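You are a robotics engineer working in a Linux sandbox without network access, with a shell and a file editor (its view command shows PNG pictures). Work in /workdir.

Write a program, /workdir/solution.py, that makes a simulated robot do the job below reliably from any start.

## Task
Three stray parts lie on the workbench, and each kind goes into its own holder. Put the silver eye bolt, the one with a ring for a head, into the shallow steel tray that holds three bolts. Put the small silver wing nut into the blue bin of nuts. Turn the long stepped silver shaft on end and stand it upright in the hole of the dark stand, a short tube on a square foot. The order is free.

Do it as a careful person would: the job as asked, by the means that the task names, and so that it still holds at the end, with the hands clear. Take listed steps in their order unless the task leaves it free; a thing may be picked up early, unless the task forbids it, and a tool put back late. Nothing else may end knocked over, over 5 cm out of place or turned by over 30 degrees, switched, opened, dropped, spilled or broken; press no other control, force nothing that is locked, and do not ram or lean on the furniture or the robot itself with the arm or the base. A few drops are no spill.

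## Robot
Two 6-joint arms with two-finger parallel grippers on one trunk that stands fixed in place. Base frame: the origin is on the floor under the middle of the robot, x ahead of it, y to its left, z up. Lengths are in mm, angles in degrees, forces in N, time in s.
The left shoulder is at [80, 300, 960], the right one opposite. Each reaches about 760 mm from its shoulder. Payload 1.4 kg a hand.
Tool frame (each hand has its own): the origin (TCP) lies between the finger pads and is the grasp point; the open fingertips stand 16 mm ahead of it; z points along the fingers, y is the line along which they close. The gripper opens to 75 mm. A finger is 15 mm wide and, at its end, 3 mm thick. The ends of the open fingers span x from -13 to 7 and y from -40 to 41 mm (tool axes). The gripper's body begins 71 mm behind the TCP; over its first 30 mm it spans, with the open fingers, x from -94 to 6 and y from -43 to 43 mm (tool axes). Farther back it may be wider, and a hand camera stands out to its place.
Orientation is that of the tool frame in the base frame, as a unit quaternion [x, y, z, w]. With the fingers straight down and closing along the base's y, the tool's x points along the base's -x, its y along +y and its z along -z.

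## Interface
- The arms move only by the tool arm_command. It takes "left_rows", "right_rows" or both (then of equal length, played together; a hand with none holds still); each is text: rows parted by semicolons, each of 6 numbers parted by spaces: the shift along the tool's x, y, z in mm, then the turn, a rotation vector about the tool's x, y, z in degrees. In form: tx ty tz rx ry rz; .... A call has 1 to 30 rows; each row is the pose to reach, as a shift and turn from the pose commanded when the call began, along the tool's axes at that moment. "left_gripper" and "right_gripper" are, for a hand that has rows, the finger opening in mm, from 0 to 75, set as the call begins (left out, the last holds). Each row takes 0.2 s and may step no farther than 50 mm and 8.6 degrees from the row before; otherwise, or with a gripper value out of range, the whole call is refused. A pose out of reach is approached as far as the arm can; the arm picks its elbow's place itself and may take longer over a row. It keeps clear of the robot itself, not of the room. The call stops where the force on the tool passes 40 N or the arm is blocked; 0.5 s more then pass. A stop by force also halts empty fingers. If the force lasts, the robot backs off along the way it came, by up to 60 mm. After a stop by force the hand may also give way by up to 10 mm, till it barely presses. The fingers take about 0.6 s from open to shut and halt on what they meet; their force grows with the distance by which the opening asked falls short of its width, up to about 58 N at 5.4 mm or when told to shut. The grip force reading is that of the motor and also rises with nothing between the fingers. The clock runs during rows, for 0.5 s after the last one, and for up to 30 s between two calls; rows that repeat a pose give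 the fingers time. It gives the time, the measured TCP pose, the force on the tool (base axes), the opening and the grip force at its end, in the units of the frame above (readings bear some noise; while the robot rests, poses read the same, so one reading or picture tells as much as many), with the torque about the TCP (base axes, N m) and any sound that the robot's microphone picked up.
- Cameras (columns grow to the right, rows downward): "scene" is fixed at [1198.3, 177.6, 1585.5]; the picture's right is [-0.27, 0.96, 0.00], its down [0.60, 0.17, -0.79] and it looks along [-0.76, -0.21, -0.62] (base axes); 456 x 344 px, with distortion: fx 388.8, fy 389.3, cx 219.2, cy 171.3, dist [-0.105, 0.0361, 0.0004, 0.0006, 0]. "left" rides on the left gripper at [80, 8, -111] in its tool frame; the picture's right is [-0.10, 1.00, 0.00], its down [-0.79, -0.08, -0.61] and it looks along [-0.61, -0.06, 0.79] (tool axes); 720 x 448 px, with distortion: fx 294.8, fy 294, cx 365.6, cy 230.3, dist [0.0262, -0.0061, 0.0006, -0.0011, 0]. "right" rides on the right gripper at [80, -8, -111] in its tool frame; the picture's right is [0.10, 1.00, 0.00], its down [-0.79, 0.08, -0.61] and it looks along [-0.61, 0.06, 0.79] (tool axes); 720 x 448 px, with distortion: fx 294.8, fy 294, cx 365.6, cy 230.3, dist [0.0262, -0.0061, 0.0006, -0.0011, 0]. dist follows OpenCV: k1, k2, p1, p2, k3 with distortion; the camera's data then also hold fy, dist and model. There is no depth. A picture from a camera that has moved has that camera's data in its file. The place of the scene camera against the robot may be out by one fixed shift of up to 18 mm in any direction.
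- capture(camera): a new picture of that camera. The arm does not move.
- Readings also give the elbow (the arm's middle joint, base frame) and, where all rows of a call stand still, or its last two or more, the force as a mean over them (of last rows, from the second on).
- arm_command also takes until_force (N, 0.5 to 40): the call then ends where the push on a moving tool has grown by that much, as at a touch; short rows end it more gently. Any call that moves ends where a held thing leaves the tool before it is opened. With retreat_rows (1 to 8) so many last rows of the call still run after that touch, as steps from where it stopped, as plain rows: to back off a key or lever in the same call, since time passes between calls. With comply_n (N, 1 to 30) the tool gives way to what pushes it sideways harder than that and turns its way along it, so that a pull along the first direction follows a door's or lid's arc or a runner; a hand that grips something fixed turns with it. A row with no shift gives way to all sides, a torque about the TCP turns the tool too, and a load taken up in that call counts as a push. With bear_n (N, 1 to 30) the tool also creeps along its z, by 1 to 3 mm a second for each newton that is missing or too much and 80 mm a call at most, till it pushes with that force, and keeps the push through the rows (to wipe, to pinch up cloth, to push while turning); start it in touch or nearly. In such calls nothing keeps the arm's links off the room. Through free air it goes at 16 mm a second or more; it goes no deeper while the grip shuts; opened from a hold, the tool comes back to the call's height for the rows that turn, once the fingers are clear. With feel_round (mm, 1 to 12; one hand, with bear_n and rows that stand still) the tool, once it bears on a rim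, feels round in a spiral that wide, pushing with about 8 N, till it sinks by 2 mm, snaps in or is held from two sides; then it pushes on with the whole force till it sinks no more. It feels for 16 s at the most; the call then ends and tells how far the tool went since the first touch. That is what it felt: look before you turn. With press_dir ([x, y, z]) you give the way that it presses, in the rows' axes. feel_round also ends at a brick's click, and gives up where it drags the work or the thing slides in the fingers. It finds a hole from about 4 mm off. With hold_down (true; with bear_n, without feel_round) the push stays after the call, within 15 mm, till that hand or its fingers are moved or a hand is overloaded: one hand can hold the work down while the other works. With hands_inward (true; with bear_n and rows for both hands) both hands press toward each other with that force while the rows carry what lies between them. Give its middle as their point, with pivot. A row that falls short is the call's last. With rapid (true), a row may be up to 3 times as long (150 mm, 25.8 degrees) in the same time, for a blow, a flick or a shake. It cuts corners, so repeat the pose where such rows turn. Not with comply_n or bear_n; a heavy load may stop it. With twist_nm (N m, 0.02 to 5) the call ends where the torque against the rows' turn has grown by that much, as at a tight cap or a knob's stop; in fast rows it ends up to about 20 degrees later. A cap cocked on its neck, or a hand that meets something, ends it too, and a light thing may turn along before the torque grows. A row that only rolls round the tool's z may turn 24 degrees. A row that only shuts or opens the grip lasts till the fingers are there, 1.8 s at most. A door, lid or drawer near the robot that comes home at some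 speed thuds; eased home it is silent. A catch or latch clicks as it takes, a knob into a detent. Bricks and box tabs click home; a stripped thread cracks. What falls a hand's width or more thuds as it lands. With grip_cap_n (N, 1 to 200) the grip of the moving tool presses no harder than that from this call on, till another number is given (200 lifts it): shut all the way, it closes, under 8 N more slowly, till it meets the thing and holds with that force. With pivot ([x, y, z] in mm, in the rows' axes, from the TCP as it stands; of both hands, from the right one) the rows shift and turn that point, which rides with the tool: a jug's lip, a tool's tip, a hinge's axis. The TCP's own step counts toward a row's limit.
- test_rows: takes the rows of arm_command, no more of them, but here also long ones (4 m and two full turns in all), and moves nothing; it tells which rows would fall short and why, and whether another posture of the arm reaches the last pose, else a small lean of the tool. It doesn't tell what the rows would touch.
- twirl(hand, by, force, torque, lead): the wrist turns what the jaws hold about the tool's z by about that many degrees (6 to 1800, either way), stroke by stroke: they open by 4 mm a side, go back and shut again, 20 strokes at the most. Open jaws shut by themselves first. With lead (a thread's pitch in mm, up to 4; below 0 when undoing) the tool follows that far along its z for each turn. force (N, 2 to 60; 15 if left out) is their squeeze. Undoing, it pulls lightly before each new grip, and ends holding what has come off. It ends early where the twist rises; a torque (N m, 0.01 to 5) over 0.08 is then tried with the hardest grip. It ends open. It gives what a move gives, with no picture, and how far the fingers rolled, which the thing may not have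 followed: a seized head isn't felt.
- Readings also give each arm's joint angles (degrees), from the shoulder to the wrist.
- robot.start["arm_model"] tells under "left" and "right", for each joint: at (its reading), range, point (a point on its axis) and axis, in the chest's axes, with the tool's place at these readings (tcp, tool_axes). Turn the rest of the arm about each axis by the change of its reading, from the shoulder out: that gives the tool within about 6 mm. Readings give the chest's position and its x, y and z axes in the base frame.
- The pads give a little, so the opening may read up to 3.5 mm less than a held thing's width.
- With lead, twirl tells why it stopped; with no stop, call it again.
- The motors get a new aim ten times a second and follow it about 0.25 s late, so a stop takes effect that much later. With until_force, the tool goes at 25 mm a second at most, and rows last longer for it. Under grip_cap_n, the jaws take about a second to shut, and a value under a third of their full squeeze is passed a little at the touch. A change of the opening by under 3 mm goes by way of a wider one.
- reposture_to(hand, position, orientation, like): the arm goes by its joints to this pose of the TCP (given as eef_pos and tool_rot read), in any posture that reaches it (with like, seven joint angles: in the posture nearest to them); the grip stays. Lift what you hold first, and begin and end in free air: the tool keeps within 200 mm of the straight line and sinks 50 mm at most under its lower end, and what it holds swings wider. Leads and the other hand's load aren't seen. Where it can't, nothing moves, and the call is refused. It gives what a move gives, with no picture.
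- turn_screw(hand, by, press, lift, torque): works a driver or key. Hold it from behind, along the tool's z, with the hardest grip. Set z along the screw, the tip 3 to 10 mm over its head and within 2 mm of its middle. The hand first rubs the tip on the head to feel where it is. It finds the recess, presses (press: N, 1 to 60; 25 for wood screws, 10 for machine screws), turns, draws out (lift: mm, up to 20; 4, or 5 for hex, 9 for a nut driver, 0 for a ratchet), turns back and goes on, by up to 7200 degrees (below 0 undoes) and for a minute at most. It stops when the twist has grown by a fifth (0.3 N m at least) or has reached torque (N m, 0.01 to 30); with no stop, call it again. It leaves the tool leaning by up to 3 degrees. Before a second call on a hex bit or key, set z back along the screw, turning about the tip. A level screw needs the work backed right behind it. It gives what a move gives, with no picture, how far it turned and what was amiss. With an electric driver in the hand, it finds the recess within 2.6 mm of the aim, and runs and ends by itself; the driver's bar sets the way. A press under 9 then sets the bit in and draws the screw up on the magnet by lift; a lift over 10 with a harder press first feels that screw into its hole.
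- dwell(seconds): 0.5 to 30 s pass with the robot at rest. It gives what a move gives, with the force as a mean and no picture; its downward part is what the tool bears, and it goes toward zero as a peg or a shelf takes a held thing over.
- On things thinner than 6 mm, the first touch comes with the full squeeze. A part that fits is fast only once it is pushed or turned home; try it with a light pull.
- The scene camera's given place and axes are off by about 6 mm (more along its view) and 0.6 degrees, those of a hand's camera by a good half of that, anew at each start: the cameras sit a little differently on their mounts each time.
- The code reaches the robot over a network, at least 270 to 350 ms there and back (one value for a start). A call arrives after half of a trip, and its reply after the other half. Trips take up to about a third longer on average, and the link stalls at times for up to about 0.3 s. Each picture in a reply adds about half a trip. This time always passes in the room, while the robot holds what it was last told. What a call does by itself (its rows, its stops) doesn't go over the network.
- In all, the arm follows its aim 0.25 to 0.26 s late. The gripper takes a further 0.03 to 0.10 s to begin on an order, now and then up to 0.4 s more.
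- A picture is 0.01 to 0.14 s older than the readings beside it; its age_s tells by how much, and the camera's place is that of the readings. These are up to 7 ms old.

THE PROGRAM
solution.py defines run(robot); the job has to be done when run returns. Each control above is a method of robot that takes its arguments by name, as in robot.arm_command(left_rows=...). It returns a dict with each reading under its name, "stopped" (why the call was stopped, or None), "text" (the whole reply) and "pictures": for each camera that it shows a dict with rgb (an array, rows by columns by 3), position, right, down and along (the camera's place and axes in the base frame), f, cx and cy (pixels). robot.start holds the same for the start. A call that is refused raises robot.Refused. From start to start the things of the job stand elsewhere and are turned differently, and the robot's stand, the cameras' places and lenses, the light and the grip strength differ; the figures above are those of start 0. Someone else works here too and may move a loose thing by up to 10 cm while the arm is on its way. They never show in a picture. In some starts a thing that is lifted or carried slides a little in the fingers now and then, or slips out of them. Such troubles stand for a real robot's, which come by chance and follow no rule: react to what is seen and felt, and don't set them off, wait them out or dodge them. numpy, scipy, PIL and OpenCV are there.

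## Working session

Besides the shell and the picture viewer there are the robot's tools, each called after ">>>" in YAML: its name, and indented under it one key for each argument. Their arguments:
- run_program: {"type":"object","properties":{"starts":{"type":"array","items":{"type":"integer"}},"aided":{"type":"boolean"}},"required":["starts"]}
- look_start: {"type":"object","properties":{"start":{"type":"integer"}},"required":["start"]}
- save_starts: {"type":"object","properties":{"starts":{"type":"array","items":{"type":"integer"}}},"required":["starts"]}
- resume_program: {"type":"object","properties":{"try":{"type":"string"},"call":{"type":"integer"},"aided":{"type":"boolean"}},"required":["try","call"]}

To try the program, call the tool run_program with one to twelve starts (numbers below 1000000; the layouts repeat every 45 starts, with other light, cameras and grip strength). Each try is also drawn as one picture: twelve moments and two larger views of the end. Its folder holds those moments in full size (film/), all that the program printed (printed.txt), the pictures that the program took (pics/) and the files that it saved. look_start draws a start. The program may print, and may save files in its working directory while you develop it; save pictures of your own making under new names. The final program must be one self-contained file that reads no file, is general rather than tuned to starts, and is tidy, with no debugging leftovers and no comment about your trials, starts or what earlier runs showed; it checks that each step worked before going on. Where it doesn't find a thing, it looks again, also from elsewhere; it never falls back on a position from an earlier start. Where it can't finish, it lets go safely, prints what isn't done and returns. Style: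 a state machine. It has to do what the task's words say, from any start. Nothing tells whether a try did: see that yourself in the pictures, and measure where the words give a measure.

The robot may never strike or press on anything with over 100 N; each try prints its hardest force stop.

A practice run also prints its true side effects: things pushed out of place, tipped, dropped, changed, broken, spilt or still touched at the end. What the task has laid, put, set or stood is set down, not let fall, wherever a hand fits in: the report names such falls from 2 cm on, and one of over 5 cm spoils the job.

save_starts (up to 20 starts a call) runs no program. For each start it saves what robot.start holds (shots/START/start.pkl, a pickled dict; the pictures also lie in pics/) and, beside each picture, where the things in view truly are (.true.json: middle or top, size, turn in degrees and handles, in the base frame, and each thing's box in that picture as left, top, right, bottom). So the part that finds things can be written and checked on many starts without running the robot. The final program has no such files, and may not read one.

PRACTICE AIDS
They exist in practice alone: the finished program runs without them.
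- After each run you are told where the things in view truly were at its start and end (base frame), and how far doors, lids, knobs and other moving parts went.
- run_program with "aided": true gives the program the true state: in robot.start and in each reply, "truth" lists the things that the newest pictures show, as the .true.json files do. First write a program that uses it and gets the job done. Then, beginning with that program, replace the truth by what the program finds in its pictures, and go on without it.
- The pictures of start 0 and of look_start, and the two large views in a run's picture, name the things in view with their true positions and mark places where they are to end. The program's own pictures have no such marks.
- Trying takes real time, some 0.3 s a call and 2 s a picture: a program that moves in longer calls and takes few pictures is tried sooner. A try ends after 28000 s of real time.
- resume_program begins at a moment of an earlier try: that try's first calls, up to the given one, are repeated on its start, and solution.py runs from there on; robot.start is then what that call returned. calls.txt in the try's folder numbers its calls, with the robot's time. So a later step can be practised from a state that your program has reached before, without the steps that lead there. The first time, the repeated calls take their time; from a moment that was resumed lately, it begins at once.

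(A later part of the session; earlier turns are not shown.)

```bash
cd /workdir; cat src/30_views.py src/60_motion.py; cat dev/proxy.py dev/mont.py; cat solution.py
```

```text
# ---------------------------------------------------------------- pictures and calibration

def camera_frame(picture):
    axes = np.array([picture["right"], picture["down"], picture["along"]]).T
    return Frame(picture["position"], spin(spin_of(axes)))


def bench_grid(area, step, height=0.0):
    x, y = np.meshgrid(np.arange(area[0], area[1], step), np.arange(area[2], area[3], step), indexing="ij")
    return np.stack([x, y, np.full(x.shape, BENCH + height)], -1).astype(np.float32)


def meet_bench(camera, rays):
    rays = rays @ np.swapaxes(camera.axes, -1, -2)
    origin = camera.origin[..., None, :]
    return origin + rays * (BENCH - origin[..., 2:]) / rays[..., 2:]


class View:
    """A picture, the pose of its camera and what in it looks like the bench's wood."""

    def __init__(self, picture, camera, arm=None, q=None):
        self.camera, self.arm, self.q = camera, arm, q
        self.focal = np.array([picture["f"], picture["fy"]], np.float32)
        self.middle = np.array([picture["cx"], picture["cy"]], np.float32)
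        self.lens = [float(value) for value in picture["dist"]]
        self.rgb = np.asarray(picture["rgb"], np.uint8)
        self.size = np.array(self.rgb.shape[1::-1])
        self.tied = False
        self.grey = np.log(self.rgb.astype(np.float32).mean(-1) + 8)
        self.wood = self.find_wood()

    def pixel(self, rays):
        depth = np.maximum(rays[..., 2], 1e-3)
        x, y = rays[..., 0] / depth, rays[..., 1] / depth
        square = np.minimum(x * x + y * y, 3.0)
        k1, k2, p1, p2, k3 = self.lens
        gain = 1 + square * (k1 + square * (k2 + square * k3))
        bent = np.stack([x * gain + 2 * p1 * x * y + p2 * (square + 2 * x * x),
                         y * gain + p1 * (square + 2 * y * y) + 2 * p2 * x * y], -1)
        return np.clip(bent * self.focal + self.middle, -3000, 3000)

    def rays_to(self, points):
        return (points - self.camera.origin.astype(points.dtype)) @ self.camera.axes.astype(points.dtype)

    def project(self, points):
        return self.pixel(self.rays_to(points))

    def sample(self, image, points):
        """Values of an image at a two-dimensional array of points; zero outside the picture."""
        return cv2.remap(image, self.project(points).astype(np.float32), None, cv2.INTER_LINEAR)

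    def find_wood(self):
        colour = np.log(blur(self.rgb.astype(np.float32), 1.0) + 8)
        red, green, blue = cv2.split(colour)
        hue = np.dstack([red - green, green - blue, colour.mean(-1)])
        probe = self.sample(hue, bench_grid(AREA, 8)).reshape(-1, 3)
        probe = probe[(probe[:, 0] + probe[:, 1] > 0.12) & (probe[:, 0] < 0.35) & (probe[:, 2] > 4.5)]
        if len(probe) < 20:
            return np.zeros_like(self.grey)
        usual = np.median(probe, 0)
        warmth = hue[..., :2] @ usual[:2] / (usual[:2] @ usual[:2])
        tint = hue[..., :2] @ np.array([usual[1], -usual[0]]) / length(usual[:2])
        wood = (warmth > 0.5) & (warmth < 1.8) & (abs(tint) < 0.06) & (hue[..., 2] > usual[2] - 0.9)
        wood = cv2.morphologyEx(wood.astype(np.uint8), cv2.MORPH_CLOSE, np.ones((3, 3), np.uint8))
        wood = cv2.morphologyEx(wood, cv2.MORPH_OPEN, np.ones((7, 7), np.uint8))
        return cv2.erode(wood, np.ones((5, 5), np.uint8), borderValue=0).astype(np.float32)

    def grain(self, step, sigma):
        """The wood's grain as seen from straight above, and where it is seen."""
        points = bench_grid(AREA, step)
        grey, wood = cv2.split(self.sample(np.dstack([self.grey, self.wood]), points))
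        seen = ((wood > 0.99) & (self.camera.origin[2] - BENCH > 0.25 * length(self.rays_to(points))))
        seen = seen.astype(np.float32)
        fine, coarse = (blur(grey * seen, s / step) / (blur(seen, s / step) + 1e-4) for s in (sigma, 4 * sigma))
        return np.tanh((fine - coarse) / 0.04) * seen, seen


def match_patches(first, second, step, half, reach):
    """Bench points of the first grain picture and where they show in the second."""
    (grain, seen), (other, other_seen) = first, second
    half, reach = int(half / step), int(reach / step)
    other = cv2.copyMakeBorder(other, reach, reach, reach, reach, cv2.BORDER_CONSTANT, value=0) + 1e-4
    box = (2 * half + 1, 2 * half + 1)
    usable = (cv2.blur(seen, box) > 0.65) & (cv2.blur(other_seen, box) > 0.4)
    places = [(i, j) for i in range(half, grain.shape[0] - half, int(18 / step))
              for j in range(half, grain.shape[1] - half, int(18 / step)) if usable[i, j]]
    found = []
    for i, j in places[::len(places) // 160 + 1]:
        window = other[i - half:i + half + 2 * reach + 1, j - half:j + half + 2 * reach + 1]
        score = cv2.matchTemplate(window, grain[i - half:i + half + 1, j - half:j + half + 1], cv2.TM_CCORR_NORMED)
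        u, v = np.unravel_index(score.argmax(), score.shape)
        if score[u, v] > 0.4 and 0 < u < 2 * reach and 0 < v < 2 * reach:
            du, dv = ((c - a) / (4 * b - 2 * a - 2 * c + 1e-9) for a, b, c in (score[u - 1:u + 2, v], score[u, v - 1:v + 2]))
            found.append((i, j, i + u + du - reach, j + v + dv - reach))
    found = np.array(found, float).reshape(-1, 2, 2) * step + (AREA[0], AREA[2])
    return found[:, 0].copy(), found[:, 1].copy()


def tie(view, other, reach):
    """Rays of two views that meet the same bench points, or None if the grain does not match."""
    view = copy.copy(view)
    guess = view.camera
    for step, sigma, half, reach, tolerance in ((2, 2.0, 30, reach, 5.0), (1, 1.5, 20, 10, 2.0), (1, 1.2, 16, 4, 1.2)):
        here, there = match_patches(view.grain(step, sigma), other.grain(step, sigma), step, half, reach)
        if len(here) < 10:
            return None
        if step > 1:
            agree = cv2.estimateAffine2D(here, there, ransacReprojThreshold=tolerance)[1]
        else:
            agree = cv2.findHomography(here, there, cv2.RANSAC, tolerance)[1]
        if agree is None or agree.sum() < 10:
            return None
        here, there = (np.c_[points, np.full(len(points), BENCH)][agree.ravel() > 0] for points in (here, there))
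        rays = view.rays_to(here)

        def misfit(change):
            return np.r_[(meet_bench(guess.nudged(change), rays) - there).ravel() * 2 / tolerance,
                         change / (15, 15, 15, 5, 5, 5)]

        view.camera = guess.nudged(least_squares(misfit, np.zeros(6), loss="soft_l1", max_nfev=15).x)
    return (rays, other.rays_to(there)) if len(rays) >= 15 and agree.mean() > 0.5 else None


FINGERTIPS = np.array([[3.0, -39.0, 16.0], [3.0, 39.0, 16.0]])


def find_fingertips(views):
    """Pixels of the two open fingertips: the tops of what stays dark in all of a hand's pictures."""
    brightest = np.max([blur(view.rgb.max(-1).astype(np.float32), 0.6) for view in views], 0)
    expected = views[0].pixel(views[0].arm.camera.inverse().place(FINGERTIPS))
    tips = []
    for u, v in expected.astype(int):
        window = cv2.resize(brightest[v - 25:v + 45, u - 35:u + 35], None, fx=4, fy=4)
        dark = (window < 0.6 * np.median(window[:100])).astype(np.uint8)
        count, labels = cv2.connectedComponents(dark)
        if count < 2:
            return None
        rows, columns = np.nonzero(labels == 1 + np.bincount(labels[-1], minlength=count)[1:].argmax())
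        depth = (rows - rows.min()) / 4
        if not (20 < np.sum(depth < 6) / 16 < 48 and 180 < np.sum(depth < 20) / 16 < 330):
            return None
        tips.append(((columns[depth < 1.5].mean() - 1.5) / 4 + u - 35, (rows.min() - 1.5) / 4 + v - 25))
    apart = np.diff(tips - expected, axis=0)[0]
    return np.array(tips) if abs(apart[0]) < 10 and abs(apart[1]) < 3.5 else None


class Calibration:
    """Adjusts all camera poses and the arms' errors together, so that the grain agrees."""

    def __init__(self, arms, scene):
        self.arms = list(arms)
        self.scene, self.scene_given = scene, scene.camera
        self.views = [scene]
        self.ties = []

    def add(self, view, fingers_open):
        """Ties a hand's picture to the scene camera's and to those that overlap it most."""
        seen = view.grain(4, 4)[1]
        earlier = sorted(self.views[1:], key=lambda other: -np.sum(seen * other.seen))
        view.seen, view.fingers_open = seen, fingers_open
        settled = sum(other.arm is view.arm for other in earlier) > 1
        for other in earlier[:2] + ([] if settled else [self.scene]):
            rays = tie(view, other, 24 if settled else 70)
            if rays is not None:
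                self.ties.append((len(self.views), self.views.index(other), *rays))
                view.tied = True
        if view.tied:
            self.views.append(view)
            own = [other for other in self.views if other.arm is view.arm and other.fingers_open]
            tips = find_fingertips(own) if own and fingers_open else None
            if tips is not None:
                view.arm.fingertips = tips
            self.adjust()

    def adjust(self):
        count = len(self.views)
        size = len(Arm.USUAL)
        for _ in range(4):
            normal = np.zeros((6 * count + 2 * size,) * 2)
            pull = np.zeros(len(normal))
            for misfit, index, robust in self.terms():
                now = misfit(np.zeros(len(index)))
                slope = np.array([misfit(step) - now for step in np.eye(len(index)) * 1e-3]) * 1e3
                weighted = slope / np.sqrt(1 + (now * robust) ** 2)
                normal[np.ix_(index, index)] += weighted @ slope.T
                pull[index] -= weighted @ now
            change = np.linalg.solve(normal, pull)
            for view, step in zip(self.views, change[:6 * count].reshape(-1, 6)):
                view.camera = view.camera.nudged(step)
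            for arm, step in zip(self.arms, change[6 * count:].reshape(2, -1)):
                arm.errors = arm.errors + step
            if abs(change).max() < 0.3:
                break

    def terms(self):
        """Each misfit as a function of a change, the change's place among all, and its robustness."""
        def pose(i):
            return np.arange(6 * i, 6 * i + 6)

        def errors(arm):
            return 6 * len(self.views) + len(Arm.USUAL) * self.arms.index(arm) + np.arange(len(Arm.USUAL))

        for i, j, rays, other_rays in self.ties:
            def grain(change):
                first, second = self.views[i].camera.nudged(change[:6]), self.views[j].camera.nudged(change[6:])
                here, there = meet_bench(first, rays), meet_bench(second, other_rays)
                far = np.hypot(length(here - first.origin), length(there - second.origin))
                return ((here - there)[:, :2] / (0.002 * far[:, None])).ravel()
            yield grain, np.r_[pose(i), pose(j)], 2.0

        for i, view in enumerate(self.views[1:], 1):
            def carried(change):
                now = view.arm.errors + change[6:]
                camera = view.arm.true_tool(view.q, now) @ view.arm.seat(now)
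                return camera.change_to(view.camera.nudged(change[:6])) / (0.9, 0.9, 0.7, 0.12, 0.12, 0.12)
            yield carried, np.r_[pose(i), errors(view.arm)], 0.5

        def fixed(change):
            return self.scene_given.change_to(self.scene.camera.nudged(change)) / (12, 12, 12, 0.6, 0.6, 0.6)
        yield fixed, pose(0), 0.0

        for arm in self.arms:
            def usual(change):
                misfit = (arm.errors + change - Arm.USUAL) / Arm.SPREAD
                if arm.fingertips is None:
                    return misfit
                view = next(view for view in self.views if view.arm is arm)
                tips = view.pixel(arm.seat(arm.errors + change).inverse().place(FINGERTIPS))
                return np.r_[misfit, (tips - arm.fingertips).ravel() / 0.6]
            yield usual, errors(arm), 0.0
# ---------------------------------------------------------------- moving

OPEN = 75.0


class Hand:
    """Drives one arm along joint paths, leading each joint by what its friction holds back."""

    FRICTION = np.array([0.2, 0.6, 0.4, 0.35, 0.27, 0.33])

    def __init__(self, robot, side):
        self.robot, self.side = robot, side
        self.arm = Arm(robot.start, side)
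        self.reply = robot.start
        self.command = self.arm.read(self.reply)
        self.drag = np.zeros(6)

    @property
    def q(self):
        return self.arm.joints(self.arm.read(self.reply))

    @property
    def tool(self):
        return self.arm.true_tool(self.q)

    @property
    def width(self):
        return self.reply[self.side + "_gripper_width"]

    @property
    def force(self):
        return np.array(self.reply[self.side + "_wrist_force"])

    def send(self, poses, opening=None, **options):
        """Plays poses, given as they would read; False if the robot stopped on the way."""
        rows = self.command.inverse() @ poses
        text = "; ".join(" ".join(f"{value:.3f}" for value in row) for row in np.c_[rows.origin, spin_of(rows.axes)])
        if opening is not None:
            options[self.side + "_gripper"] = float(opening)
        self.reply = self.robot.arm_command(**{self.side + "_rows": text}, **options)
        self.command = poses[-1]
        if self.reply["stopped"]:
            self.command, self.drag = self.arm.read(self.reply), np.zeros(6)
        return not self.reply["stopped"]

    def spaced(self, corners, step):
        """Joint vectors along straight joint moves through the corners, one for each row."""
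        rows = []
        for first, second in zip(corners, corners[1:]):
            tools = self.arm.tool(np.linspace(first, second, 9))
            change = tools[:-1].change_to(tools[1:])
            count = 8 * max(length(change[:, :3]).max() / step, length(change[:, 3:]).max() / min(7, step / 3))
            rows.extend(np.linspace(first, second, int(count) + 2)[1:])
        return np.array(rows)

    def follow(self, path, step=35, **options):
        """Moves through joint vectors, at most step mm a row; False if stopped on the way."""
        previous = self.q
        lead = self.arm.joints(self.command) - previous - self.drag * self.FRICTION
        aims = []
        for q in self.spaced([previous, *path], step):
            self.drag = np.clip(self.drag + 5 * (q - previous) / self.FRICTION, -1, 1)
            aims.append(q + lead + self.drag * self.FRICTION)
            previous = q
        aims = np.clip(aims + aims[-1:], self.arm.limits[:, 0] + 0.3, self.arm.limits[:, 1] - 0.3)
        return all(self.send(self.arm.tool(aims[i:i + 22]), **options) for i in range(0, len(aims), 22))

    def settle(self, tool, within=1.5, tries=3):
        """Corrects until the tool truly is within that distance of the pose; gives what is left."""
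        for _ in range(tries):
            if length(self.tool.origin - tool.origin) < within or not self.follow([self.arm.true_joints(tool)]):
                break
        return length(self.tool.origin - tool.origin)

    def fingers(self, opening, rows=1, **options):
        self.send(self.command @ Frame(np.zeros((rows, 3))), opening, **options)
import pickle,time,sys,numpy as np
class Proxy:
    def __init__(s,robot):
        s.r=robot; s.start=robot.start; s.Refused=robot.Refused; s.LOG=[('start',{},robot.start)]; s.f=open('calls.log','w'); s.t=time.time()
    def note(s,*a):
        with np.printoptions(precision=1,suppress=True,linewidth=200): print(*a,file=s.f,flush=True)
    def __getattr__(s,name):
        def call(**k):
            t=time.time()
            try: r=getattr(s.r,name)(**k)
            except s.Refused as e: s.note(name,'REFUSED',e); raise
            s.LOG.append((name,k,dict(r)))
            h='left' if ('left_rows' in k or k.get('hand')=='left') else 'right'
            if name=='capture': s.note(f'#{len(s.LOG)-1}',name,k['camera'],f'cpu {t-s.t:.1f}')
            else:
                extra=[l for l in r['text'].split('\n') if not l.startswith(('time','left_','right_','chest','left joints','right joints'))]
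                s.note(f'#{len(s.LOG)-1}',name[:5],h[0],'n',k.get(h+'_rows','').count(';')+1,{a:b for a,b in k.items() if 'rows' not in a and a not in('orientation','like')},'t',r.get('time'),f'cpu {t-s.t:.1f}','pos',r.get(h+'_eef_pos'),'F',r.get(h+'_wrist_force'),'w',r.get(h+'_gripper_width'),r.get(h+'_grasp_force'),*extra)
            s.t=time.time()
            return r
        return call
    def save(s): pickle.dump(s.LOG,open('log.pkl','wb'))
import sys,glob,cv2,numpy as np
def mont(files,cols,scale,out='/tmp/m.png'):
    ims=[]
    for f in files:
        a=cv2.imread(f); a=cv2.resize(a,(int(720*scale),int(448*scale)),interpolation=cv2.INTER_AREA)
        cv2.putText(a,f.split('/')[-1][:-4],(3,14),0,0.5,(0,255,255),1); ims.append(a)
    while len(ims)%cols: ims.append(ims[0]*0)
    cv2.imwrite(out,np.vstack([np.hstack(ims[i:i+cols]) for i in range(0,len(ims),cols)]))
if __name__=='__main__':
    mont(sys.argv[3:],int(sys.argv[1]),float(sys.argv[2]))
import sys; sys.path.insert(0,'/workdir/dev')
from core import *
from proxy import Proxy
def aim(h,x,y,z,tilt,roll,az=None):
    az=np.degrees(np.arctan2(y-h.arm.base[1],x-h.arm.base[0])) if az is None else az
    return Frame((x,y,z),turn(2,az)@turn(1,180-tilt)@turn(2,roll))
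def run(robot):
    P=Proxy(robot)
    try: go(P)
    finally: P.save()
def go(P):
    H={s:Hand(P,s) for s in SIDES}; pic=P.start['pictures']['scene']; cal=Calibration([h.arm for h in H.values()],View(pic,camera_frame(pic)))
    def look(h):
        g=h.tool@h.arm.seat(); v=View(P.capture(camera=h.side)['pictures'][h.side],g,h.arm,h.q); cal.add(v,h.width>74); P.note('look',v.tied,g.change_to(v.camera))
    def to(h,T,**k):
        ok=h.follow([h.arm.true_joints(T)],**k); P.note('   err',T.change_to(h.tool),'q',h.q,'cmd-q',10*(h.arm.joints(h.command)-h.q)); return ok
    for side,m in (('left',1),('right',-1)):
        h=H[side]; to(h,Frame(h.tool.origin+(-40,0,110),h.tool.axes@turn(1,-6)))
        for v in ((440,300*m,1080,32,0),(440,130*m,1080,34,0),(540,140*m,1080,42,-70*m)):
            to(h,aim(h,*v)); look(h)
    to(h,aim(h,400,-300,1080,30,0))
    h=H['left']; P.note(h.arm.errors,h.arm.fingertips)
    for x,y,tilt,roll in ((505,60,14,0),(560,50,30,0),(650,20,47,0)):
        T=aim(h,x,y,900,tilt+2,roll); to(h,T.shifted((0,0,50)) if 0 else aim(h,x-20,y,960,tilt+8,roll))
        for k in range(4): to(h,T)
        look(h); h.fingers(30)
        T=aim(h,x,y,884,tilt,roll); to(h,T); to(h,T)
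        to(h,T.shifted((0,0,-30)),step=3,until_force=5)
        P.note('tips',h.tool.place(FINGERTIPS*(1,.42,1)).ravel())
        h.fingers(30); P.note('tips',h.tool.place(FINGERTIPS*(1,.42,1)).ravel())
        for k in range(2):
            to(h,h.tool.shifted((0,0,2))); P.note('tips',h.tool.place(FINGERTIPS*(1,.42,1)).ravel())
        to(h,aim(h,x-20,y,960,tilt+8,roll),opening=75)
    # shaft
    S=[t for t in P.start['truth'] if t['name']=='layshaft'][0]; c=np.array(S['centre']); a=turn(2,-94)[:,0]
    R=np.array([a,np.cross(-UP,a),-UP]).T
    G=lambda s,z,dx=0:Frame(c+a*s+(dx,0,z),R)
    to(h,Frame(c+a*60+(-20,0,80),turn(1,-8)@R)); look(h)
    to(h,G(60,40),opening=55); look(h); to(h,G(60,3),step=10); to(h,G(60,3)); h.fingers(0); 
    to(h,h.tool.shifted((-22,0,0)),step=4); look(h); h.fingers(48); look(h); P.dwell(seconds=3); look(h)
    to(h,G(-8,3,-22),step=8); to(h,G(-8,3,-22)); look(h); h.fingers(0); look(h)
    to(h,h.tool.shifted((-10,0,50)),step=8); look(h)
    to(h,aim(h,520,200,1030,40,-60),step=20); look(h)
    to(h,aim(h,700,110,1040,90,0),step=20); look(h)
    r=H['right']
    for v in ((480,-100,1080,36,20),(560,-100,1080,46,60),(600,-100,1060,48,90)):
        to(r,aim(r,*v)); look(r)
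    P.capture(camera='scene')
```

View /workdir/start0/pics/000_scene.png

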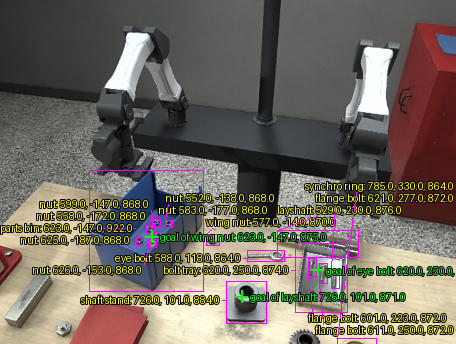

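```bash
cd /workdir; ls runs/006_start0 runs/006_start0/pics runs/006_start0/film; cat runs/006_start0/calls.log | cut -c1-260; cat shots/0/pics/000_scene.true.json | head -c 3000
```

```text
runs/006_start0:
calls.log
calls.txt
film
film.png
log.pkl
pics
printed.txt
solution.py

runs/006_start0/film:
00_0s.png
01_13s.png
02_30s.png
03_41s.png
04_54s.png
05_67s.png
06_86s.png
07_100s.png
08_117s.png
09_133s.png
10_160s.png
11_169s.png

runs/006_start0/pics:
000_left.json
000_left.png
000_right.json
000_right.png
000_scene.json
000_scene.png
003_left.json
003_left.png
006_left.json
006_left.png
009_left.json
009_left.png
013_right.json
013_right.png
016_right.json
016_right.png
019_right.json
019_right.png
028_left.json
028_left.png
045_left.json
045_left.png
062_left.json
062_left.png
075_left.json
075_left.png
077_left.json
077_left.png
083_left.json
083_left.png
086_left.json
086_left.png
088_left.json
088_left.png
092_left.json
092_left.png
095_left.json
095_left.png
097_left.json
097_left.png
100_left.json
100_left.png
102_left.json
102_left.png
105_right.json
105_right.png
107_right.json
107_right.png
110_right.json
110_right.png
111_scene.json
111_scene.png
#1 arm_c l n 5 {} t 1.8 cpu 0.0 pos [352.7, 298.9, 996.5] F [0.3, 0.3, -1.8] w 75.0 0.1
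   err [-0.1 -0.5 -3.  -0.1  0.2 -0.1] q [-0.4  9.6 76.  89.3 -0.2  0.3] cmd-q [-1.  -7.3 -9.6  8.2  0.4 -0.2]
#2 arm_c l n 5 {} t 3.6 cpu 0.0 pos [439.0, 299.1, 1086.2] F [1.7, -0.3, 0.3] w 75.0 0.1
   err [-1.4 -0.9  1.4 -0.2 -0.3  0.2] q [-0.1  6.1 63.3 77.3 -0.  -0.4] cmd-q [  3.6  -1.6 -14.    3.4   2.1  -0.1]
#3 capture left cpu 0.0
look True [ 7.   0.5  3.  -0.1 -3.3 -0.6]
#4 arm_c l n 6 {} t 7.1 cpu 1.1 pos [433.5, 134.0, 1073.4] F [-1.6, 1.1, -1.5] w 75.0 0.0
   err [ 2.  -0.8 -3.2  0.3  0.4  0. ] q [-24.1  14.2  56.   78.6  -0.5  -0.4] cmd-q [ 0.1  2.5 -9.8  9.1 -2.1  0. ]
#5 capture left cpu 0.0
look True [-1.7  1.9  1.   0.2 -0.1 -0. ]
#6 arm_c l n 12 {} t 12.5 cpu 1.7 pos [534.2, 143.7, 1079.8] F [-1.2, 0.2, -1.2] w 75.0 0.2
   err [ 0.6  1.4  5.5  0.3 -1.   0. ] q [-12.6  20.4  54.7  64.3   3.2 -65.8] cmd-q [ 3.6  6.8 -7.1  3.7  6.9 -3.7]
#7 capture left cpu 0.0
look True [-1.6 -2.3 -0.5 -0.2 -0.2 -0.3]
#8 arm_c r n 5 {} t 16.5 cpu 1.7 pos [357.4, -302.7, 993.9] F [-3.2, -0.4, -2.8] w 75.0 0.1
   err [ 0.8  0.1 -0.2  0.2  0.1 -0. ] q [-0.4  9.6 76.5 87.8  0.2 -0.5] cmd-q [-1.  -8.7 -1.4  2.6  0.2 -2.7]
#9 arm_c r n 5 {} t 18.3 cpu 0.0 pos [441.9, -297.1, 1085.5] F [1.9, -0.5, -0.2] w 75.0 0.1
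   err [ 1.5  2.9  0.6  0.1 -0.3  0. ] q [ 0.4  6.7 62.8 77.3  0.1  0.4] cmd-q [-1.4 -9.2 -0.7 -1.2 -1.6  0. ]
#10 capture right cpu 0.0
look True [ 3.  -6.5  1.7 -1.2  1.2 -0.1]
#11 arm_c r n 7 {} t 23.5 cpu 2.5 pos [438.7, -128.1, 1085.4] F [-2.9, -1.4, -2.8] w 75.0 0.1
   err [-1.6 -1.6 -1.   0.1  0.5 -0.3] q [23.9 12.3 57.2 75.1 -1.   0.6] cmd-q [ 0.9  4.  -2.8 -4.6  0.9 -1.9]
#12 capture right cpu 0.0
look True [-1.2 -4.6  2.2 -0.4 -0.1 -0. ]
#13 arm_c r n 12 {} t 29.9 cpu 2.8 pos [544.3, -134.7, 1090.0] F [-2.2, -0.3, -1.1] w 75.0 0.1
   err [ 3.1 -0.7  1.5 -0.2 -0.5  0. ] q [12.9 20.4 55.  60.1 -4.5 66.1] cmd-q [-2.   0.3  3.7 -2.7 -0.4  1.2]
#14 capture right cpu 0.0
look True [-0.2  4.3 -0.1 -0.2  0.1  0.1]
#15 arm_c r n 10 {} t 35.2 cpu 1.9 pos [399.1, -298.5, 1085.1] F [3.7, 1.0, 2.8] w 75.0 0.1
   err [-5.3 -1.6  0.7 -0.1  0.2  0. ] q [-0.3 -1.3 70.8 78.7 -1.   0.1] cmd-q [ 0.5 -3.3  6.  -0.8  5.2 -2.4]
[-0.4 -0.6 -0.2 -2.6  0.6  0.7  0.6  0.3  0.2 -2.2 -0.  -0.4  3.8  1.7 -3.1 -0.   0.2 -0. ] None
#16 arm_c l n 13 {} t 38.6 cpu 0.0 pos [478.1, 70.3, 958.0] F [-6.2, 4.2, -2.5] w 75.0 0.1
   err [-2.3  1.3 -0.3 -0.3  0.6 -0.2] q [-28.7  40.3  41.   79.6   0.2  -0.4] cmd-q [ -2.5  10.  -12.6   8.9  -5.2   1.2]
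#17 arm_c l n 3 {} t 40.1 cpu 0.0 pos [494.9, 68.4, 900.8] F [-4.8, 2.2, -1.5] w 75.0 0.0
   err [-5.2 -0.8  1.   0.6  0.3  0.1] q [-28.3  53.1  30.9  83.1  -1.   -1.1] cmd-q [  6.3  16.9 -22.7   6.1  -0.3  -0.8]
#18 arm_c l n 2 {} t 41.3 cpu 0.0 pos [504.5, 68.7, 900.5] F [0.9, -1.2, 1.4] w 75.0 0.1
   err [ 4.4 -0.5  0.9 -0.5 -0.6  0.2] q [-27.6  54.2  29.   82.6  -0.4  -0.6] cmd-q [  4.   12.4 -13.    1.3   3.6   5.7]
#19 arm_c l n 2 {} t 42.5 cpu 0.0 pos [497.2, 71.0, 895.2] F [1.4, -1.1, -1.8] w 75.0 0.0
   err [-2.8  1.8 -4.6  0.5  0.7 -0.3] q [-27.8  53.7  31.1  82.6  -0.6  -0.3] cmd-q [  0.1   1.3 -16.5  10.3  -1.3   2.6]
#20 arm_c l n 2 {} t 43.8 cpu 0.0 pos [501.2, 68.6, 901.5] F [-1.5, 1.0, 0.0] w 75.0 0.1
   err [ 1.1 -0.6  1.9 -0.1 -0.2  0.1] q [-27.8  54.   29.2  83.1  -0.5  -0.7] cmd-q [  0.5   3.7 -17.3   7.1   0.7  -3. ]
#21 capture left cpu 0.0
look True [-1.   0.1 -1.4  0.3 -0.1  0.2]
#22 arm_c l n 1 {'left_gripper': 30.0} t 47.5 cpu 2.0 pos [501.4, 68.1, 901.8] F [-0.3, 0.0, -0.3] w 29.9 0.1
#23 arm_c l n 2 {} t 48.7 cpu 0.0 pos [501.7, 69.2, 889.4] F [-1.3, 1.1, 0.6] w 29.9 0.0
   err [ 1.8 -0.5  3.8 -0.3 -0.4 -0.3] q [-27.7  56.8  26.6  84.6  -0.3  -0.2] cmd-q [ 3.7  9.3 -4.3  1.3  3.3  3.3]
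#24 arm_c l n 2 {} t 49.9 cpu 0.0 pos [499.0, 69.7, 881.4] F [-3.7, 1.7, 0.1] w 29.9 0.1
   err [-0.9  0.1 -4.3  0.2  0.2  0.1] q [-27.8  56.7  28.5  83.5  -0.5  -0.7] cmd-q [ 1.2  9.6 -7.5  2.2 -0.9 -1.4]
#25 arm_c l n 10 {'until_force': 5} t 51.3 cpu 0.0 pos [498.5, 70.5, 880.0] F [2.8, -1.8, -0.2] w 29.9 0.2 stopped in row 2 (left hand): the force on the tool changed by as much as was asked; the commanded pose now lies on the row's line, as far along as the t
   err [-1.4  0.9 24.2  0.3  0.3  0.3] q [-27.8  56.6  29.1  83.2  -0.6  -0.7] cmd-q [0. 0. 0. 0. 0. 0.]
tips [496.7  46.  861.9 512.1  75.  862. ]
#26 arm_c l n 1 {'left_gripper': 30.0} t 52.3 cpu 0.0 pos [497.9, 70.4, 879.3] F [-2.4, 2.5, -0.7] w 29.9 0.0
tips [496.   46.  861.2 511.5  74.8 861.3]
#27 arm_c l n 2 {} t 53.5 cpu 0.0 pos [497.1, 71.0, 880.0] F [-3.7, 2.7, -1.3] w 29.9 0.1
   err [-0.8  0.6 -1.4  0.1  0.3 -0. ] q [-27.8  56.8  28.8  83.8  -0.4  -0.6] cmd-q [-0.1  1.6 -6.2  2.4 -1.2 -1.1]
tips [495.2  46.6 861.9 510.6  75.5 861.9]
#28 arm_c l n 2 {} t 54.8 cpu 0.0 pos [496.8, 71.2, 881.3] F [0.6, -0.1, 0.9] w 29.9 0.1
   err [-0.3  0.2 -0.7  0.1 -0.   0.1] q [-27.8  56.7  28.6  84.   -0.6  -0.8] cmd-q [  0.2   6.  -10.4   4.8   0.    0.2]
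tips [494.9  46.8 863.2 510.3  75.7 863.2]
#29 arm_c l n 4 {'left_gripper': 75.0} t 56.4 cpu 0.0 pos [484.3, 67.4, 960.0] F [5.6, -2.5, 1.6] w 74.9 0.0
   err [ 4.3 -2.3  0.5 -0.3 -0.4 -0.1] q [-28.8  41.5  38.7  79.9  -0.2  -0.4] cmd-q [ -2.4 -15.7  14.3  -4.5   1.2   2.8]
#30 arm_c l n 4 {} t 58.0 cpu 0.0 pos [534.2, 60.2, 957.0] F [5.5, -3.1, 1.4] w 74.9 0.1
   err [-1.8  0.9  0.   0.4  0.3  0.3] q [-27.   36.6  51.9  56.5  -0.8  -0.7] cmd-q [  2.7 -15.1  15.5 -11.1   0.1   0.2]
#31 arm_c l n 3 {} t 59.4 cpu 0.0 pos [554.0, 61.1, 901.9] F [-7.3, 2.2, -1.8] w 74.9 0.1
   err [-1.6  1.7  3.5 -0.2  0.  -0.3] q [-25.8  48.   43.   59.4   0.1  -0.2] cmd-q [ 0.9  4.9  0.5 -4.9  1.5  2.1]
#32 arm_c l n 2 {} t 60.7 cpu 0.0 pos [557.9, 56.8, 899.9] F [-9.3, 4.7, -1.2] w 74.9 0.0
   err [ 2.2 -2.6  1.4 -0.5 -0.1  0. ] q [-26.   49.4  41.   59.7  -0.1  -0.8] cmd-q [ -2.7  -1.2  13.5 -12.6  -6.6  -2. ]
#33 arm_c l n 2 {} t 61.9 cpu 0.0 pos [554.0, 60.8, 891.2] F [6.9, -2.1, -0.6] w 74.9 0.0
   err [-1.7  1.4 -7.4  0.5  0.4  0. ] q [-26.   48.9  43.6  58.5  -0.6  -0.4] cmd-q [ -0.1 -14.2   8.3  -7.3  -3.7   3.6]
#34 arm_c l n 2 {} t 63.1 cpu 0.0 pos [555.9, 60.3, 901.7] F [7.9, -4.1, 0.3] w 74.9 0.0
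   err [ 0.2  0.9  3.2 -0.1 -0.1  0. ] q [-25.9  48.5  42.1  59.7  -0.3  -0.4] cmd-q [  0.6 -11.8   2.9  -4.1   1.   -1.9]
#35 capture left cpu 0.0
look True [-0.3 -0.5  0.4  0.1 -0.  -0. ]
#36 arm_c l n 1 {'left_gripper': 30.0} t 66.9 cpu 2.1 pos [556.1, 59.8, 905.0] F [2.2, -0.7, 0.3] w 29.9 0.0
#37 arm_c l n 2 {} t 68.1 cpu 0.0 pos [555.8, 59.2, 886.1] F [-0.8, 0.8, 1.3] w 29.9 0.0
   err [-0.1 -0.3  3.5  0.  -0.6  0.2] q [-26.1  50.8  41.   60.   -0.8  -0.7] cmd-q [-1.9 11.8 -5.9  2.6 -1.2 -1.9]
#38 arm_c l n 2 {} t 69.3 cpu 0.0 pos [556.0, 60.1, 879.8] F [-6.3, 1.7, 0.0] w 29.9 0.1
   err [ 0.2  0.6 -2.9  0.2  0.2 -0. ] q [-25.9  52.   40.   60.7  -0.3  -0.4] cmd-q [ 1.5  7.6 -4.   1.6  4.2  3.5]
#39 arm_c l n 11 {'until_force': 5} t 70.6 cpu 0.0 pos [555.9, 61.0, 880.5] F [-9.1, 4.4, -1.3] w 29.9 0.0 stopped in row 2 (left hand): the force on the tool changed by as much as was asked; the commanded pose now lies on the row's line, as far along as the t
   err [ 0.2  1.5 27.7  0.4  0.7 -0. ] q [-25.8  52.5  38.8  61.9  -0.3  -0.3] cmd-q [0. 0. 0. 0. 0. 0.]
tips [557.5  34.6 866.2 572.1  63.9 866.2]
#40 arm_c l n 1 {'left_gripper': 30.0} t 71.6 cpu 0.0 pos [555.9, 60.8, 880.6] F [-5.3, 2.4, -1.5] w 29.9 0.2
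tips [557.5  34.4 866.3 572.2  63.7 866.4]
#41 arm_c l n 2 {} t 72.8 cpu 0.0 pos [556.3, 61.0, 883.9] F [-6.5, 3.6, -1.6] w 29.9 0.2
   err [ 0.4  0.2  1.3  0.   0.1 -0. ] q [-25.8  52.6  37.9  62.8  -0.3  -0.3] cmd-q [-0.2 -2.5  1.4 -0.8 -0.1 -0.2]
tips [557.9  34.6 869.6 572.6  63.9 869.6]
#42 arm_c l n 2 {} t 74.0 cpu 0.0 pos [556.5, 60.7, 886.7] F [-6.3, 2.8, -1.7] w 29.9 0.0
   err [ 0.2 -0.3  0.8 -0.  -0.1  0. ] q [-25.8  52.6  37.3  63.2  -0.3  -0.3] cmd-q [ 0.1 -2.6  2.1 -1.   0.3  0. ]
tips [558.1  34.3 872.4 572.8  63.5 872.5]
#43 arm_c l n 4 {'left_gripper': 75.0} t 75.6 cpu 0.0 pos [537.0, 61.0, 952.2] F [5.0, -1.2, 1.2] w 74.9 0.1
   err [ 0.8  1.8 -4.4 -0.5  0.1  0. ] q [-26.5  36.5  53.3  54.5   0.3  -0.5] cmd-q [-5.8 -5.1 -3.6  5.  -4.4 -3.4]
#44 arm_c l n 4 {} t 77.2 cpu 0.0 pos [624.3, 29.9, 953.1] F [-6.3, 2.5, -0.5] w 74.9 0.0
   err [-4.   0.9 -2.2 -0.   0.8 -0.1] q [-25.5  46.4  45.   36.5   0.   -0.7] cmd-q [ -2.   12.9 -22.9   3.6 -11.7  -1.1]
#45 arm_c l n 3 {} t 78.6 cpu 0.0 pos [646.8, 26.9, 902.2] F [-4.4, 1.5, 0.6] w 74.9 0.1
   err [-1.1 -2.4  5.6  0.1 -0.7 -0.5] q [-25.1  60.   28.8  44.   -0.4  -0.1] cmd-q [  1.   20.9 -28.9  14.  -10.4   1. ]
#46 arm_c l n 2 {} t 79.9 cpu 0.0 pos [648.3, 27.9, 893.7] F [2.0, -1.3, 1.6] w 74.9 0.0
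   err [ 0.4 -1.4 -3.1  0.1  0.4  0.1] q [-24.9  61.9  26.6  45.2  -0.4  -0.7] cmd-q [  2.1  10.  -12.9   4.7  -3.9  -3.6]
#47 arm_c l n 2 {} t 81.2 cpu 0.0 pos [647.1, 30.5, 888.7] F [6.1, -2.9, -0.4] w 74.9 0.0
   err [-0.7  1.2 -8.1  0.2  0.4  0.1] q [-24.7  60.9  29.6  43.3  -0.3  -0.5] cmd-q [  1.5  -3.1 -18.7   8.3  -3.4   2.6]
#48 arm_c l n 2 {} t 82.4 cpu 0.0 pos [649.1, 28.4, 901.9] F [1.5, -1.3, -0.1] w 74.9 0.0
   err [ 1.2 -0.9  5.2 -0.1 -0.2 -0. ] q [-24.8  61.2  26.4  45.5  -0.3  -0.5] cmd-q [-0.8 -7.2 -8.4  3.2 -3.3  0. ]
#49 capture left cpu 0.0
look True [-0.2 -0.6  1.4  0.2 -0.   0. ]
#50 arm_c l n 1 {'left_gripper': 30.0} t 85.9 cpu 1.8 pos [649.0, 28.6, 902.2] F [-4.0, 2.2, -1.1] w 29.6 0.0
#51 arm_c l n 2 {} t 87.1 cpu 0.0 pos [648.2, 28.2, 886.1] F [-5.6, 1.4, 1.0] w 29.6 0.0
   err [ 0.3 -0.9  6.1 -0.1 -0.8 -0.3] q [-24.8  63.2  25.2  46.2  -0.2  -0.2] cmd-q [  0.3  15.  -18.1  10.   -3.4   0.1]
#52 arm_c l n 2 {} t 88.3 cpu 0.0 pos [647.5, 29.8, 876.7] F [-4.4, 1.7, 0.6] w 29.6 0.0
   err [-0.3  0.7 -3.4 -0.2  0.2  0.3] q [-24.7  64.1  25.2  46.2  -0.3  -0.9] cmd-q [  1.7  15.9 -26.8  16.4  -5.7  -2.9]
#53 arm_c l n 10 {'until_force': 5} t 89.7 cpu 0.0 pos [646.8, 29.4, 873.6] F [-0.9, -0.2, -0.6] w 29.6 0.1 stopped in row 2 (left hand): the force on the tool changed by as much as was asked; the commanded pose now lies on the row's line, as far along as the 
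   err [-1.   0.3 23.4 -0.1  0.6  0.2] q [-24.7  64.5  24.9  46.4  -0.2  -0.9] cmd-q [0. 0. 0. 0. 0. 0.]
tips [650.6   1.4 864.3 664.6  31.  864.2]
#54 arm_c l n 1 {'left_gripper': 30.0} t 90.7 cpu 0.0 pos [646.8, 29.4, 873.6] F [-0.4, 0.2, -0.4] w 29.6 0.0
tips [650.6   1.4 864.3 664.6  31.  864.2]
#55 arm_c l n 2 {} t 91.9 cpu 0.0 pos [647.4, 29.2, 875.9] F [-5.8, 2.1, -1.4] w 29.6 0.0
   err [ 0.6 -0.2  0.3  0.   0.   0. ] q [-24.7  64.8  23.7  47.3  -0.2  -0.9] cmd-q [-0.1 -3.2  3.3 -0.5 -0.  -0.1]
tips [651.2   1.2 866.6 665.2  30.8 866.4]
#56 arm_c l n 2 {} t 93.1 cpu 0.0 pos [647.7, 29.0, 877.4] F [-5.2, 1.8, -1.2] w 29.6 0.0
   err [ 0.3 -0.2 -0.5 -0.  -0.1 -0. ] q [-24.8  64.7  23.6  47.4  -0.2  -0.9] cmd-q [ 0.1 -1.1 -0.5  3.7  0.2 -0.3]
tips [651.5   0.9 868.1 665.5  30.6 868. ]
#57 arm_c l n 4 {'left_gripper': 75.0} t 94.9 cpu 0.0 pos [625.0, 30.0, 946.0] F [-1.4, 1.3, -1.9] w 75.0 0.0
   err [-3.4  1.3 -8.5  0.8  1.   0. ] q [-25.6  47.3  44.7  36.7  -0.5  -0.4] cmd-q [ -0.9 -10.   -0.6  -6.7   0.2   1.7]
#58 arm_c l n 19 {} t 99.5 cpu 0.0 pos [499.8, 178.8, 956.2] F [2.3, -0.1, 0.3] w 75.0 0.0
   err [ 1.7  2.   2.1 -0.3 -0.7  0.4] q [-10.6  35.3  50.2  88.7  -1.7 -98. ] cmd-q [-0.4 -4.3 -6.6  8.  -2.  -4. ]
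#59 capture left cpu 0.0
look True [-1.3  0.2 -0.1  0.1 -0.1 -0. ]
#60 arm_c l n 3 {'left_gripper': 55.0} t 103.3 cpu 1.9 pos [517.4, 175.9, 919.1] F [-7.7, 0.2, -1.4] w 55.2 0.0
   err [-0.6 -1.1  3.5 -0.1 -0.6 -0.3] q [-10.   51.2  31.1  99.8  -0.3 -96.9] cmd-q [  1.1  17.9 -25.5  14.8   3.6   1.6]
#61 capture left cpu 0.0
look True [-0.5 -0.1  0.1  0.1 -0.2  0.1]
#62 arm_c l n 6 {} t 108.0 cpu 2.2 pos [521.3, 176.1, 881.7] F [0.1, -0.8, 0.6] w 55.2 0.1
   err [ 3.3 -0.9  3.2 -0.3 -0.4  0.1] q [ -9.8  51.9  38.4  92.1   0.  -97.1] cmd-q [ 0.8 13.2 -2.3  1.6  1.6 -1.6]
#63 arm_c l n 2 {} t 109.2 cpu 0.0 pos [519.3, 177.2, 878.0] F [5.0, -0.5, 1.2] w 55.2 0.0
   err [ 1.3  0.2 -0.6  0.2 -0.1 -0.2] q [ -9.9  51.8  39.3  91.6  -0.4 -96.9] cmd-q [-0.6 -2.7  3.8 -0.1 -1.4  1.3]
#64 arm_c l n 1 {'left_gripper': 0.0} t 110.9 cpu 0.0 pos [522.5, 176.0, 878.2] F [3.3, -0.6, 0.5] w 31.5 58.5
#65 arm_c l n 7 {} t 113.1 cpu 0.0 pos [514.9, 175.0, 877.5] F [8.0, -0.5, 1.1] w 31.5 58.4
   err [14.3 -1.   0.1 -0.4 -2.7  0.2] q [-10.2  45.7  50.3  82.9  -0.5 -97.3] cmd-q [-4.1 -7.  10.4 35.3 -0.8 -5.8]
#66 capture left cpu 0.0
look True [ 2.1  1.8  0.6  0.  -0.4  0.4]
#67 arm_c l n 1 {'left_gripper': 48.0} t 116.7 cpu 1.9 pos [507.5, 176.2, 877.4] F [5.7, -0.1, -0.2] w 47.6 0.6
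#68 capture left cpu 0.0
look True [ 1.2  1.4 -0.1  0.1 -0.1  0.3]
#69 dwell r n 1 {'seconds': 3} t 122.7 cpu 1.8 pos [398.7, -297.8, 1084.4] F [-0.2, -0.4, -0.3] w 75.0 0.1
#70 capture left cpu 0.0
look True [ 0.6  0.9  0.   0.1 -0.1  0.2]
#71 arm_c l n 10 {} t 128.1 cpu 2.1 pos [489.1, 236.6, 876.3] F [5.0, -2.2, -1.0] w 47.6 0.5
   err [-10.2  -5.6  -2.7  -1.4   1.8   0. ] q [ -2.1  43.4  55.   86.2   1.3 -89.2] cmd-q [  2.4  -0.3 -10.5  21.5 -10.    3.4]
#72 arm_c l n 2 {} t 129.3 cpu 0.0 pos [499.6, 245.8, 880.6] F [-10.5, -1.1, -1.4] w 47.5 0.0
   err [ 0.4  3.6  1.9  0.8 -0.1  0.2] q [ -1.7  43.9  52.8  86.1  -1.  -89.1] cmd-q [  0.7  13.5 -16.1  11.   -7.5   4.2]
#73 capture left cpu 0.0
look True [-0.3 -0.6 -0.2 -0.2  0.   0.1]
#74 arm_c l n 1 {'left_gripper': 0.0} t 133.0 cpu 2.0 pos [499.9, 246.7, 880.2] F [3.1, 0.5, 2.5] w 31.8 58.5
#75 capture left cpu 0.0
look True [-0.5 -0.3  0.2 -0.   0.1  0.1]
#76 arm_c l n 8 {} t 138.0 cpu 2.0 pos [482.3, 253.1, 902.4] F [-7.0, 0.9, -11.8] w 31.8 57.8
   err [ -7.4   6.5 -28.5   2.1   3.6   0.1] q [ -1.7  43.4  48.6  94.9  -3.1 -88.8] cmd-q [ -2.7 -27.4 -30.9  20.1  14.3  -0.9]
#77 capture left cpu 0.0
look True [-0.   0.1 -0.6  0.1 -0.1  0. ]
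#78 arm_c l n 10 {} t 143.2 cpu 1.9 pos [493.8, 206.7, 1011.1] F [6.3, 0.3, -5.7] w 31.8 57.8
   err [-20.6   2.1 -12.6   1.8   5.8  -0.5] q [ -6.5  14.9  72.2  61.7   2.6 -55.5] cmd-q [ -0.4 -29.9 -17.6 -50.2  28.3  -6.1]
#79 capture left cpu 0.0
look True [ 0.1  1.3 -0.8  0.2  0.4  0.1]
#80 arm_c l n 16 {} t 150.7 cpu 2.5 pos [680.1, 117.3, 953.8] F [-0.6, -0.2, -1.1] w 31.4 58.3 stops so far: 1 stopped in row 16 (left hand): the arm was blocked; the commanded pose is now the measured one
   err [-20.2   1.  -77.8   3.   14.6  -1.8] q [-15.8  41.5  69.7  -4.1   1.9  -1.5] cmd-q [0. 0. 0. 0. 0. 0.]
#81 capture left cpu 0.0
look False [0. 0. 0. 0. 0. 0.]
#82 arm_c r n 8 {} t 153.7 cpu 0.1 pos [482.5, -87.0, 1088.8] F [-3.1, -1.5, -2.8] w 75.0 0.1 stops so far: 1
   err [ 2.4  6.3  2.   0.7 -0.1  0.5] q [24.1 23.2 43.6 74.6 -2.6 19.3] cmd-q [  0.7  -2.   16.  -10.9   5.4   1.3]
#83 capture right cpu 0.0
look True [-0.1 -2.2  0.3 -0.1 -0.  -0.2]
#84 arm_c r n 8 {} t 158.9 cpu 2.4 pos [559.9, -94.9, 1085.4] F [-3.3, -0.5, -0.3] w 75.0 0.1 stops so far: 1
   err [ 0.1 -2.  -3.9 -0.1  0.2 -0.4] q [17.1 25.6 49.8 56.7 -4.1 57.4] cmd-q [-1.9  0.4 12.8 -4.4  2.9 -0.4]
#85 capture right cpu 0.0
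look True [-0.2  1.9  0.5 -0.1 -0.   0.3]
#86 arm_c r n 6 {} t 164.1 cpu 2.7 pos [598.7, -93.6, 1069.9] F [-2.6, 0.3, 0.8] w 75.0 0.1 stops so far: 1
   err [-0.9  0.2 -0.7 -0.2  0.4  0. ] q [15.2 28.3 54.4 47.5 -4.9 87. ] cmd-q [ -2.6  -0.8  16.2 -10.7   1.9  -0.1]
#87 capture right cpu 0.0
look True [ 0.6  1.9  1.5 -0.  -0.1  0. ]
#88 capture scene cpu 3.4
{"time_s": 0.0, "things": [{"name": "eye bolt", "centre": [588.0, 118.0, 864.0], "size": [85.0, 32.0, 8.0], "yaw": -73.0, "tilt": 0, "foot_top_z": [860.0, 868.0], "box": [247, 250, 284, 261]}, {"name": "bolt tray", "centre": [620.0, 250.0, 874.0], "size": [150.0, 100.0, 28.0], "yaw": 0.0, "tilt": 0, "foot_top_z": [860.0, 888.0], "box": [295, 243, 347, 312]}, {"name": "wing nut", "centre": [577.0, -14.0, 870.0], "size": [38.0, 12.0, 19.0], "yaw": 73.0, "tilt": 0, "foot_top_z": [860.0, 879.0], "box": [206, 234, 219, 245]}, {"name": "parts bin", "centre": [623.0, -147.0, 922.0], "size": [150.0, 235.0, 125.0], "yaw": -101.0, "tilt": 0, "foot_top_z": [860.0, 985.0], "handles": [[510.0, -126.0, 925.0]], "box": [89, 170, 203, 291]}, {"name": "layshaft", "centre": [529.0, 230.0, 876.0], "size": [32.0, 32.0, 190.0], "yaw": -94.0, "tilt": 90, "foot_top_z": [860.0, 892.0], "box": [277, 230, 358, 257]}, {"name": "shaft stand", "centre": [726.0, 101.0, 884.0], "size": [80.0, 80.0, 48.0], "yaw": -78.0, "tilt": 0, "foot_top_z": [860.0, 908.0], "box": [226, 281, 266, 323]}, {"name": "nut", "centre": [558.0, -172.0, 868.0], "size": [20.0, 17.0, 8.0], "yaw": -55.0, "tilt": 0, "foot_top_z": [864.0, 872.0], "box": [152, 219, 160, 226]}, {"name": "flange bolt", "centre": [601.0, 223.0, 872.0], "size": [40.0, 16.0, 19.0], "yaw": 0.0, "tilt": 8, "foot_top_z": [860.0, 884.0], "box": [308, 258, 316, 276]}, {"name": "flange bolt", "centre": [611.0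, 250.0, 872.0], "size": [40.0, 16.0, 19.0], "yaw": 0.0, "tilt": 8, "foot_top_z": [860.0, 884.0], "box": [319, 263, 327, 283]}, {"name": "nut", "centre": [583.0, -177.0, 868.0], "size": [20.0, 17.0, 8.0], "yaw": 14.0, "tilt": 0, "foot_top_z": [864.0, 872.0], "box": [146, 225, 154, 233]}, {"name": "flange bolt", "centre": [621.0, 277.0, 872.0], "size": [40.0, 16.0, 19.0], "yaw": 0.0, "tilt": 8, "foot_top_z": [860.0, 884.0], "box": [331, 269, 339, 288]}, {"name": "nut", "centre": [552.0, -138.0, 868.0], "size": [20.0, 17.0, 8.0], "yaw": -78.0, "tilt": 0, "foot_top_z": [864.0, 872.0], "box": [165, 220, 172, 227]}, {"name": "nut", "centre": [599.0, -147.0, 868.0], "size": [20.0, 17.0, 8.0], "yaw": -9.0, "tilt": 0, "foot_top_z": [864.0, 872.0], "box": [155, 232, 163, 239]}, {"name": "nut", "centre": [625.0, -187.0, 868.0], "size": [20.0, 17.0, 8.0], "yaw": 83.0, "tilt": 0, "foot_top_z": [864.0, 872.0], "box": [136, 237, 143, 245]}, {"name": "nut", "centre": [626.0, -153.0, 868.0], "size": [20.0, 17.0, 8.0], "yaw": 60.0, "tilt": 0, "foot_top_z": [864.0, 872.0], "box": [148, 239, 156, 247]}, {"name": "synchro ring", "centre": [785.0, 330.0, 864.0], "size": [68.0, 71.0, 8.0], "yaw": -90.0, "tilt": 0, "foot_top_z": [860.0, 868.0], "box": [337, 338, 376, 357]}]}
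```

```bash
cd /workdir/runs/006_start0/pics; python /workdir/dev/mont.py 2 1 003_left.png 006_left.png 009_left.png 016_right.png 019_right.png 045_left.png
```

```text
(no output)
```

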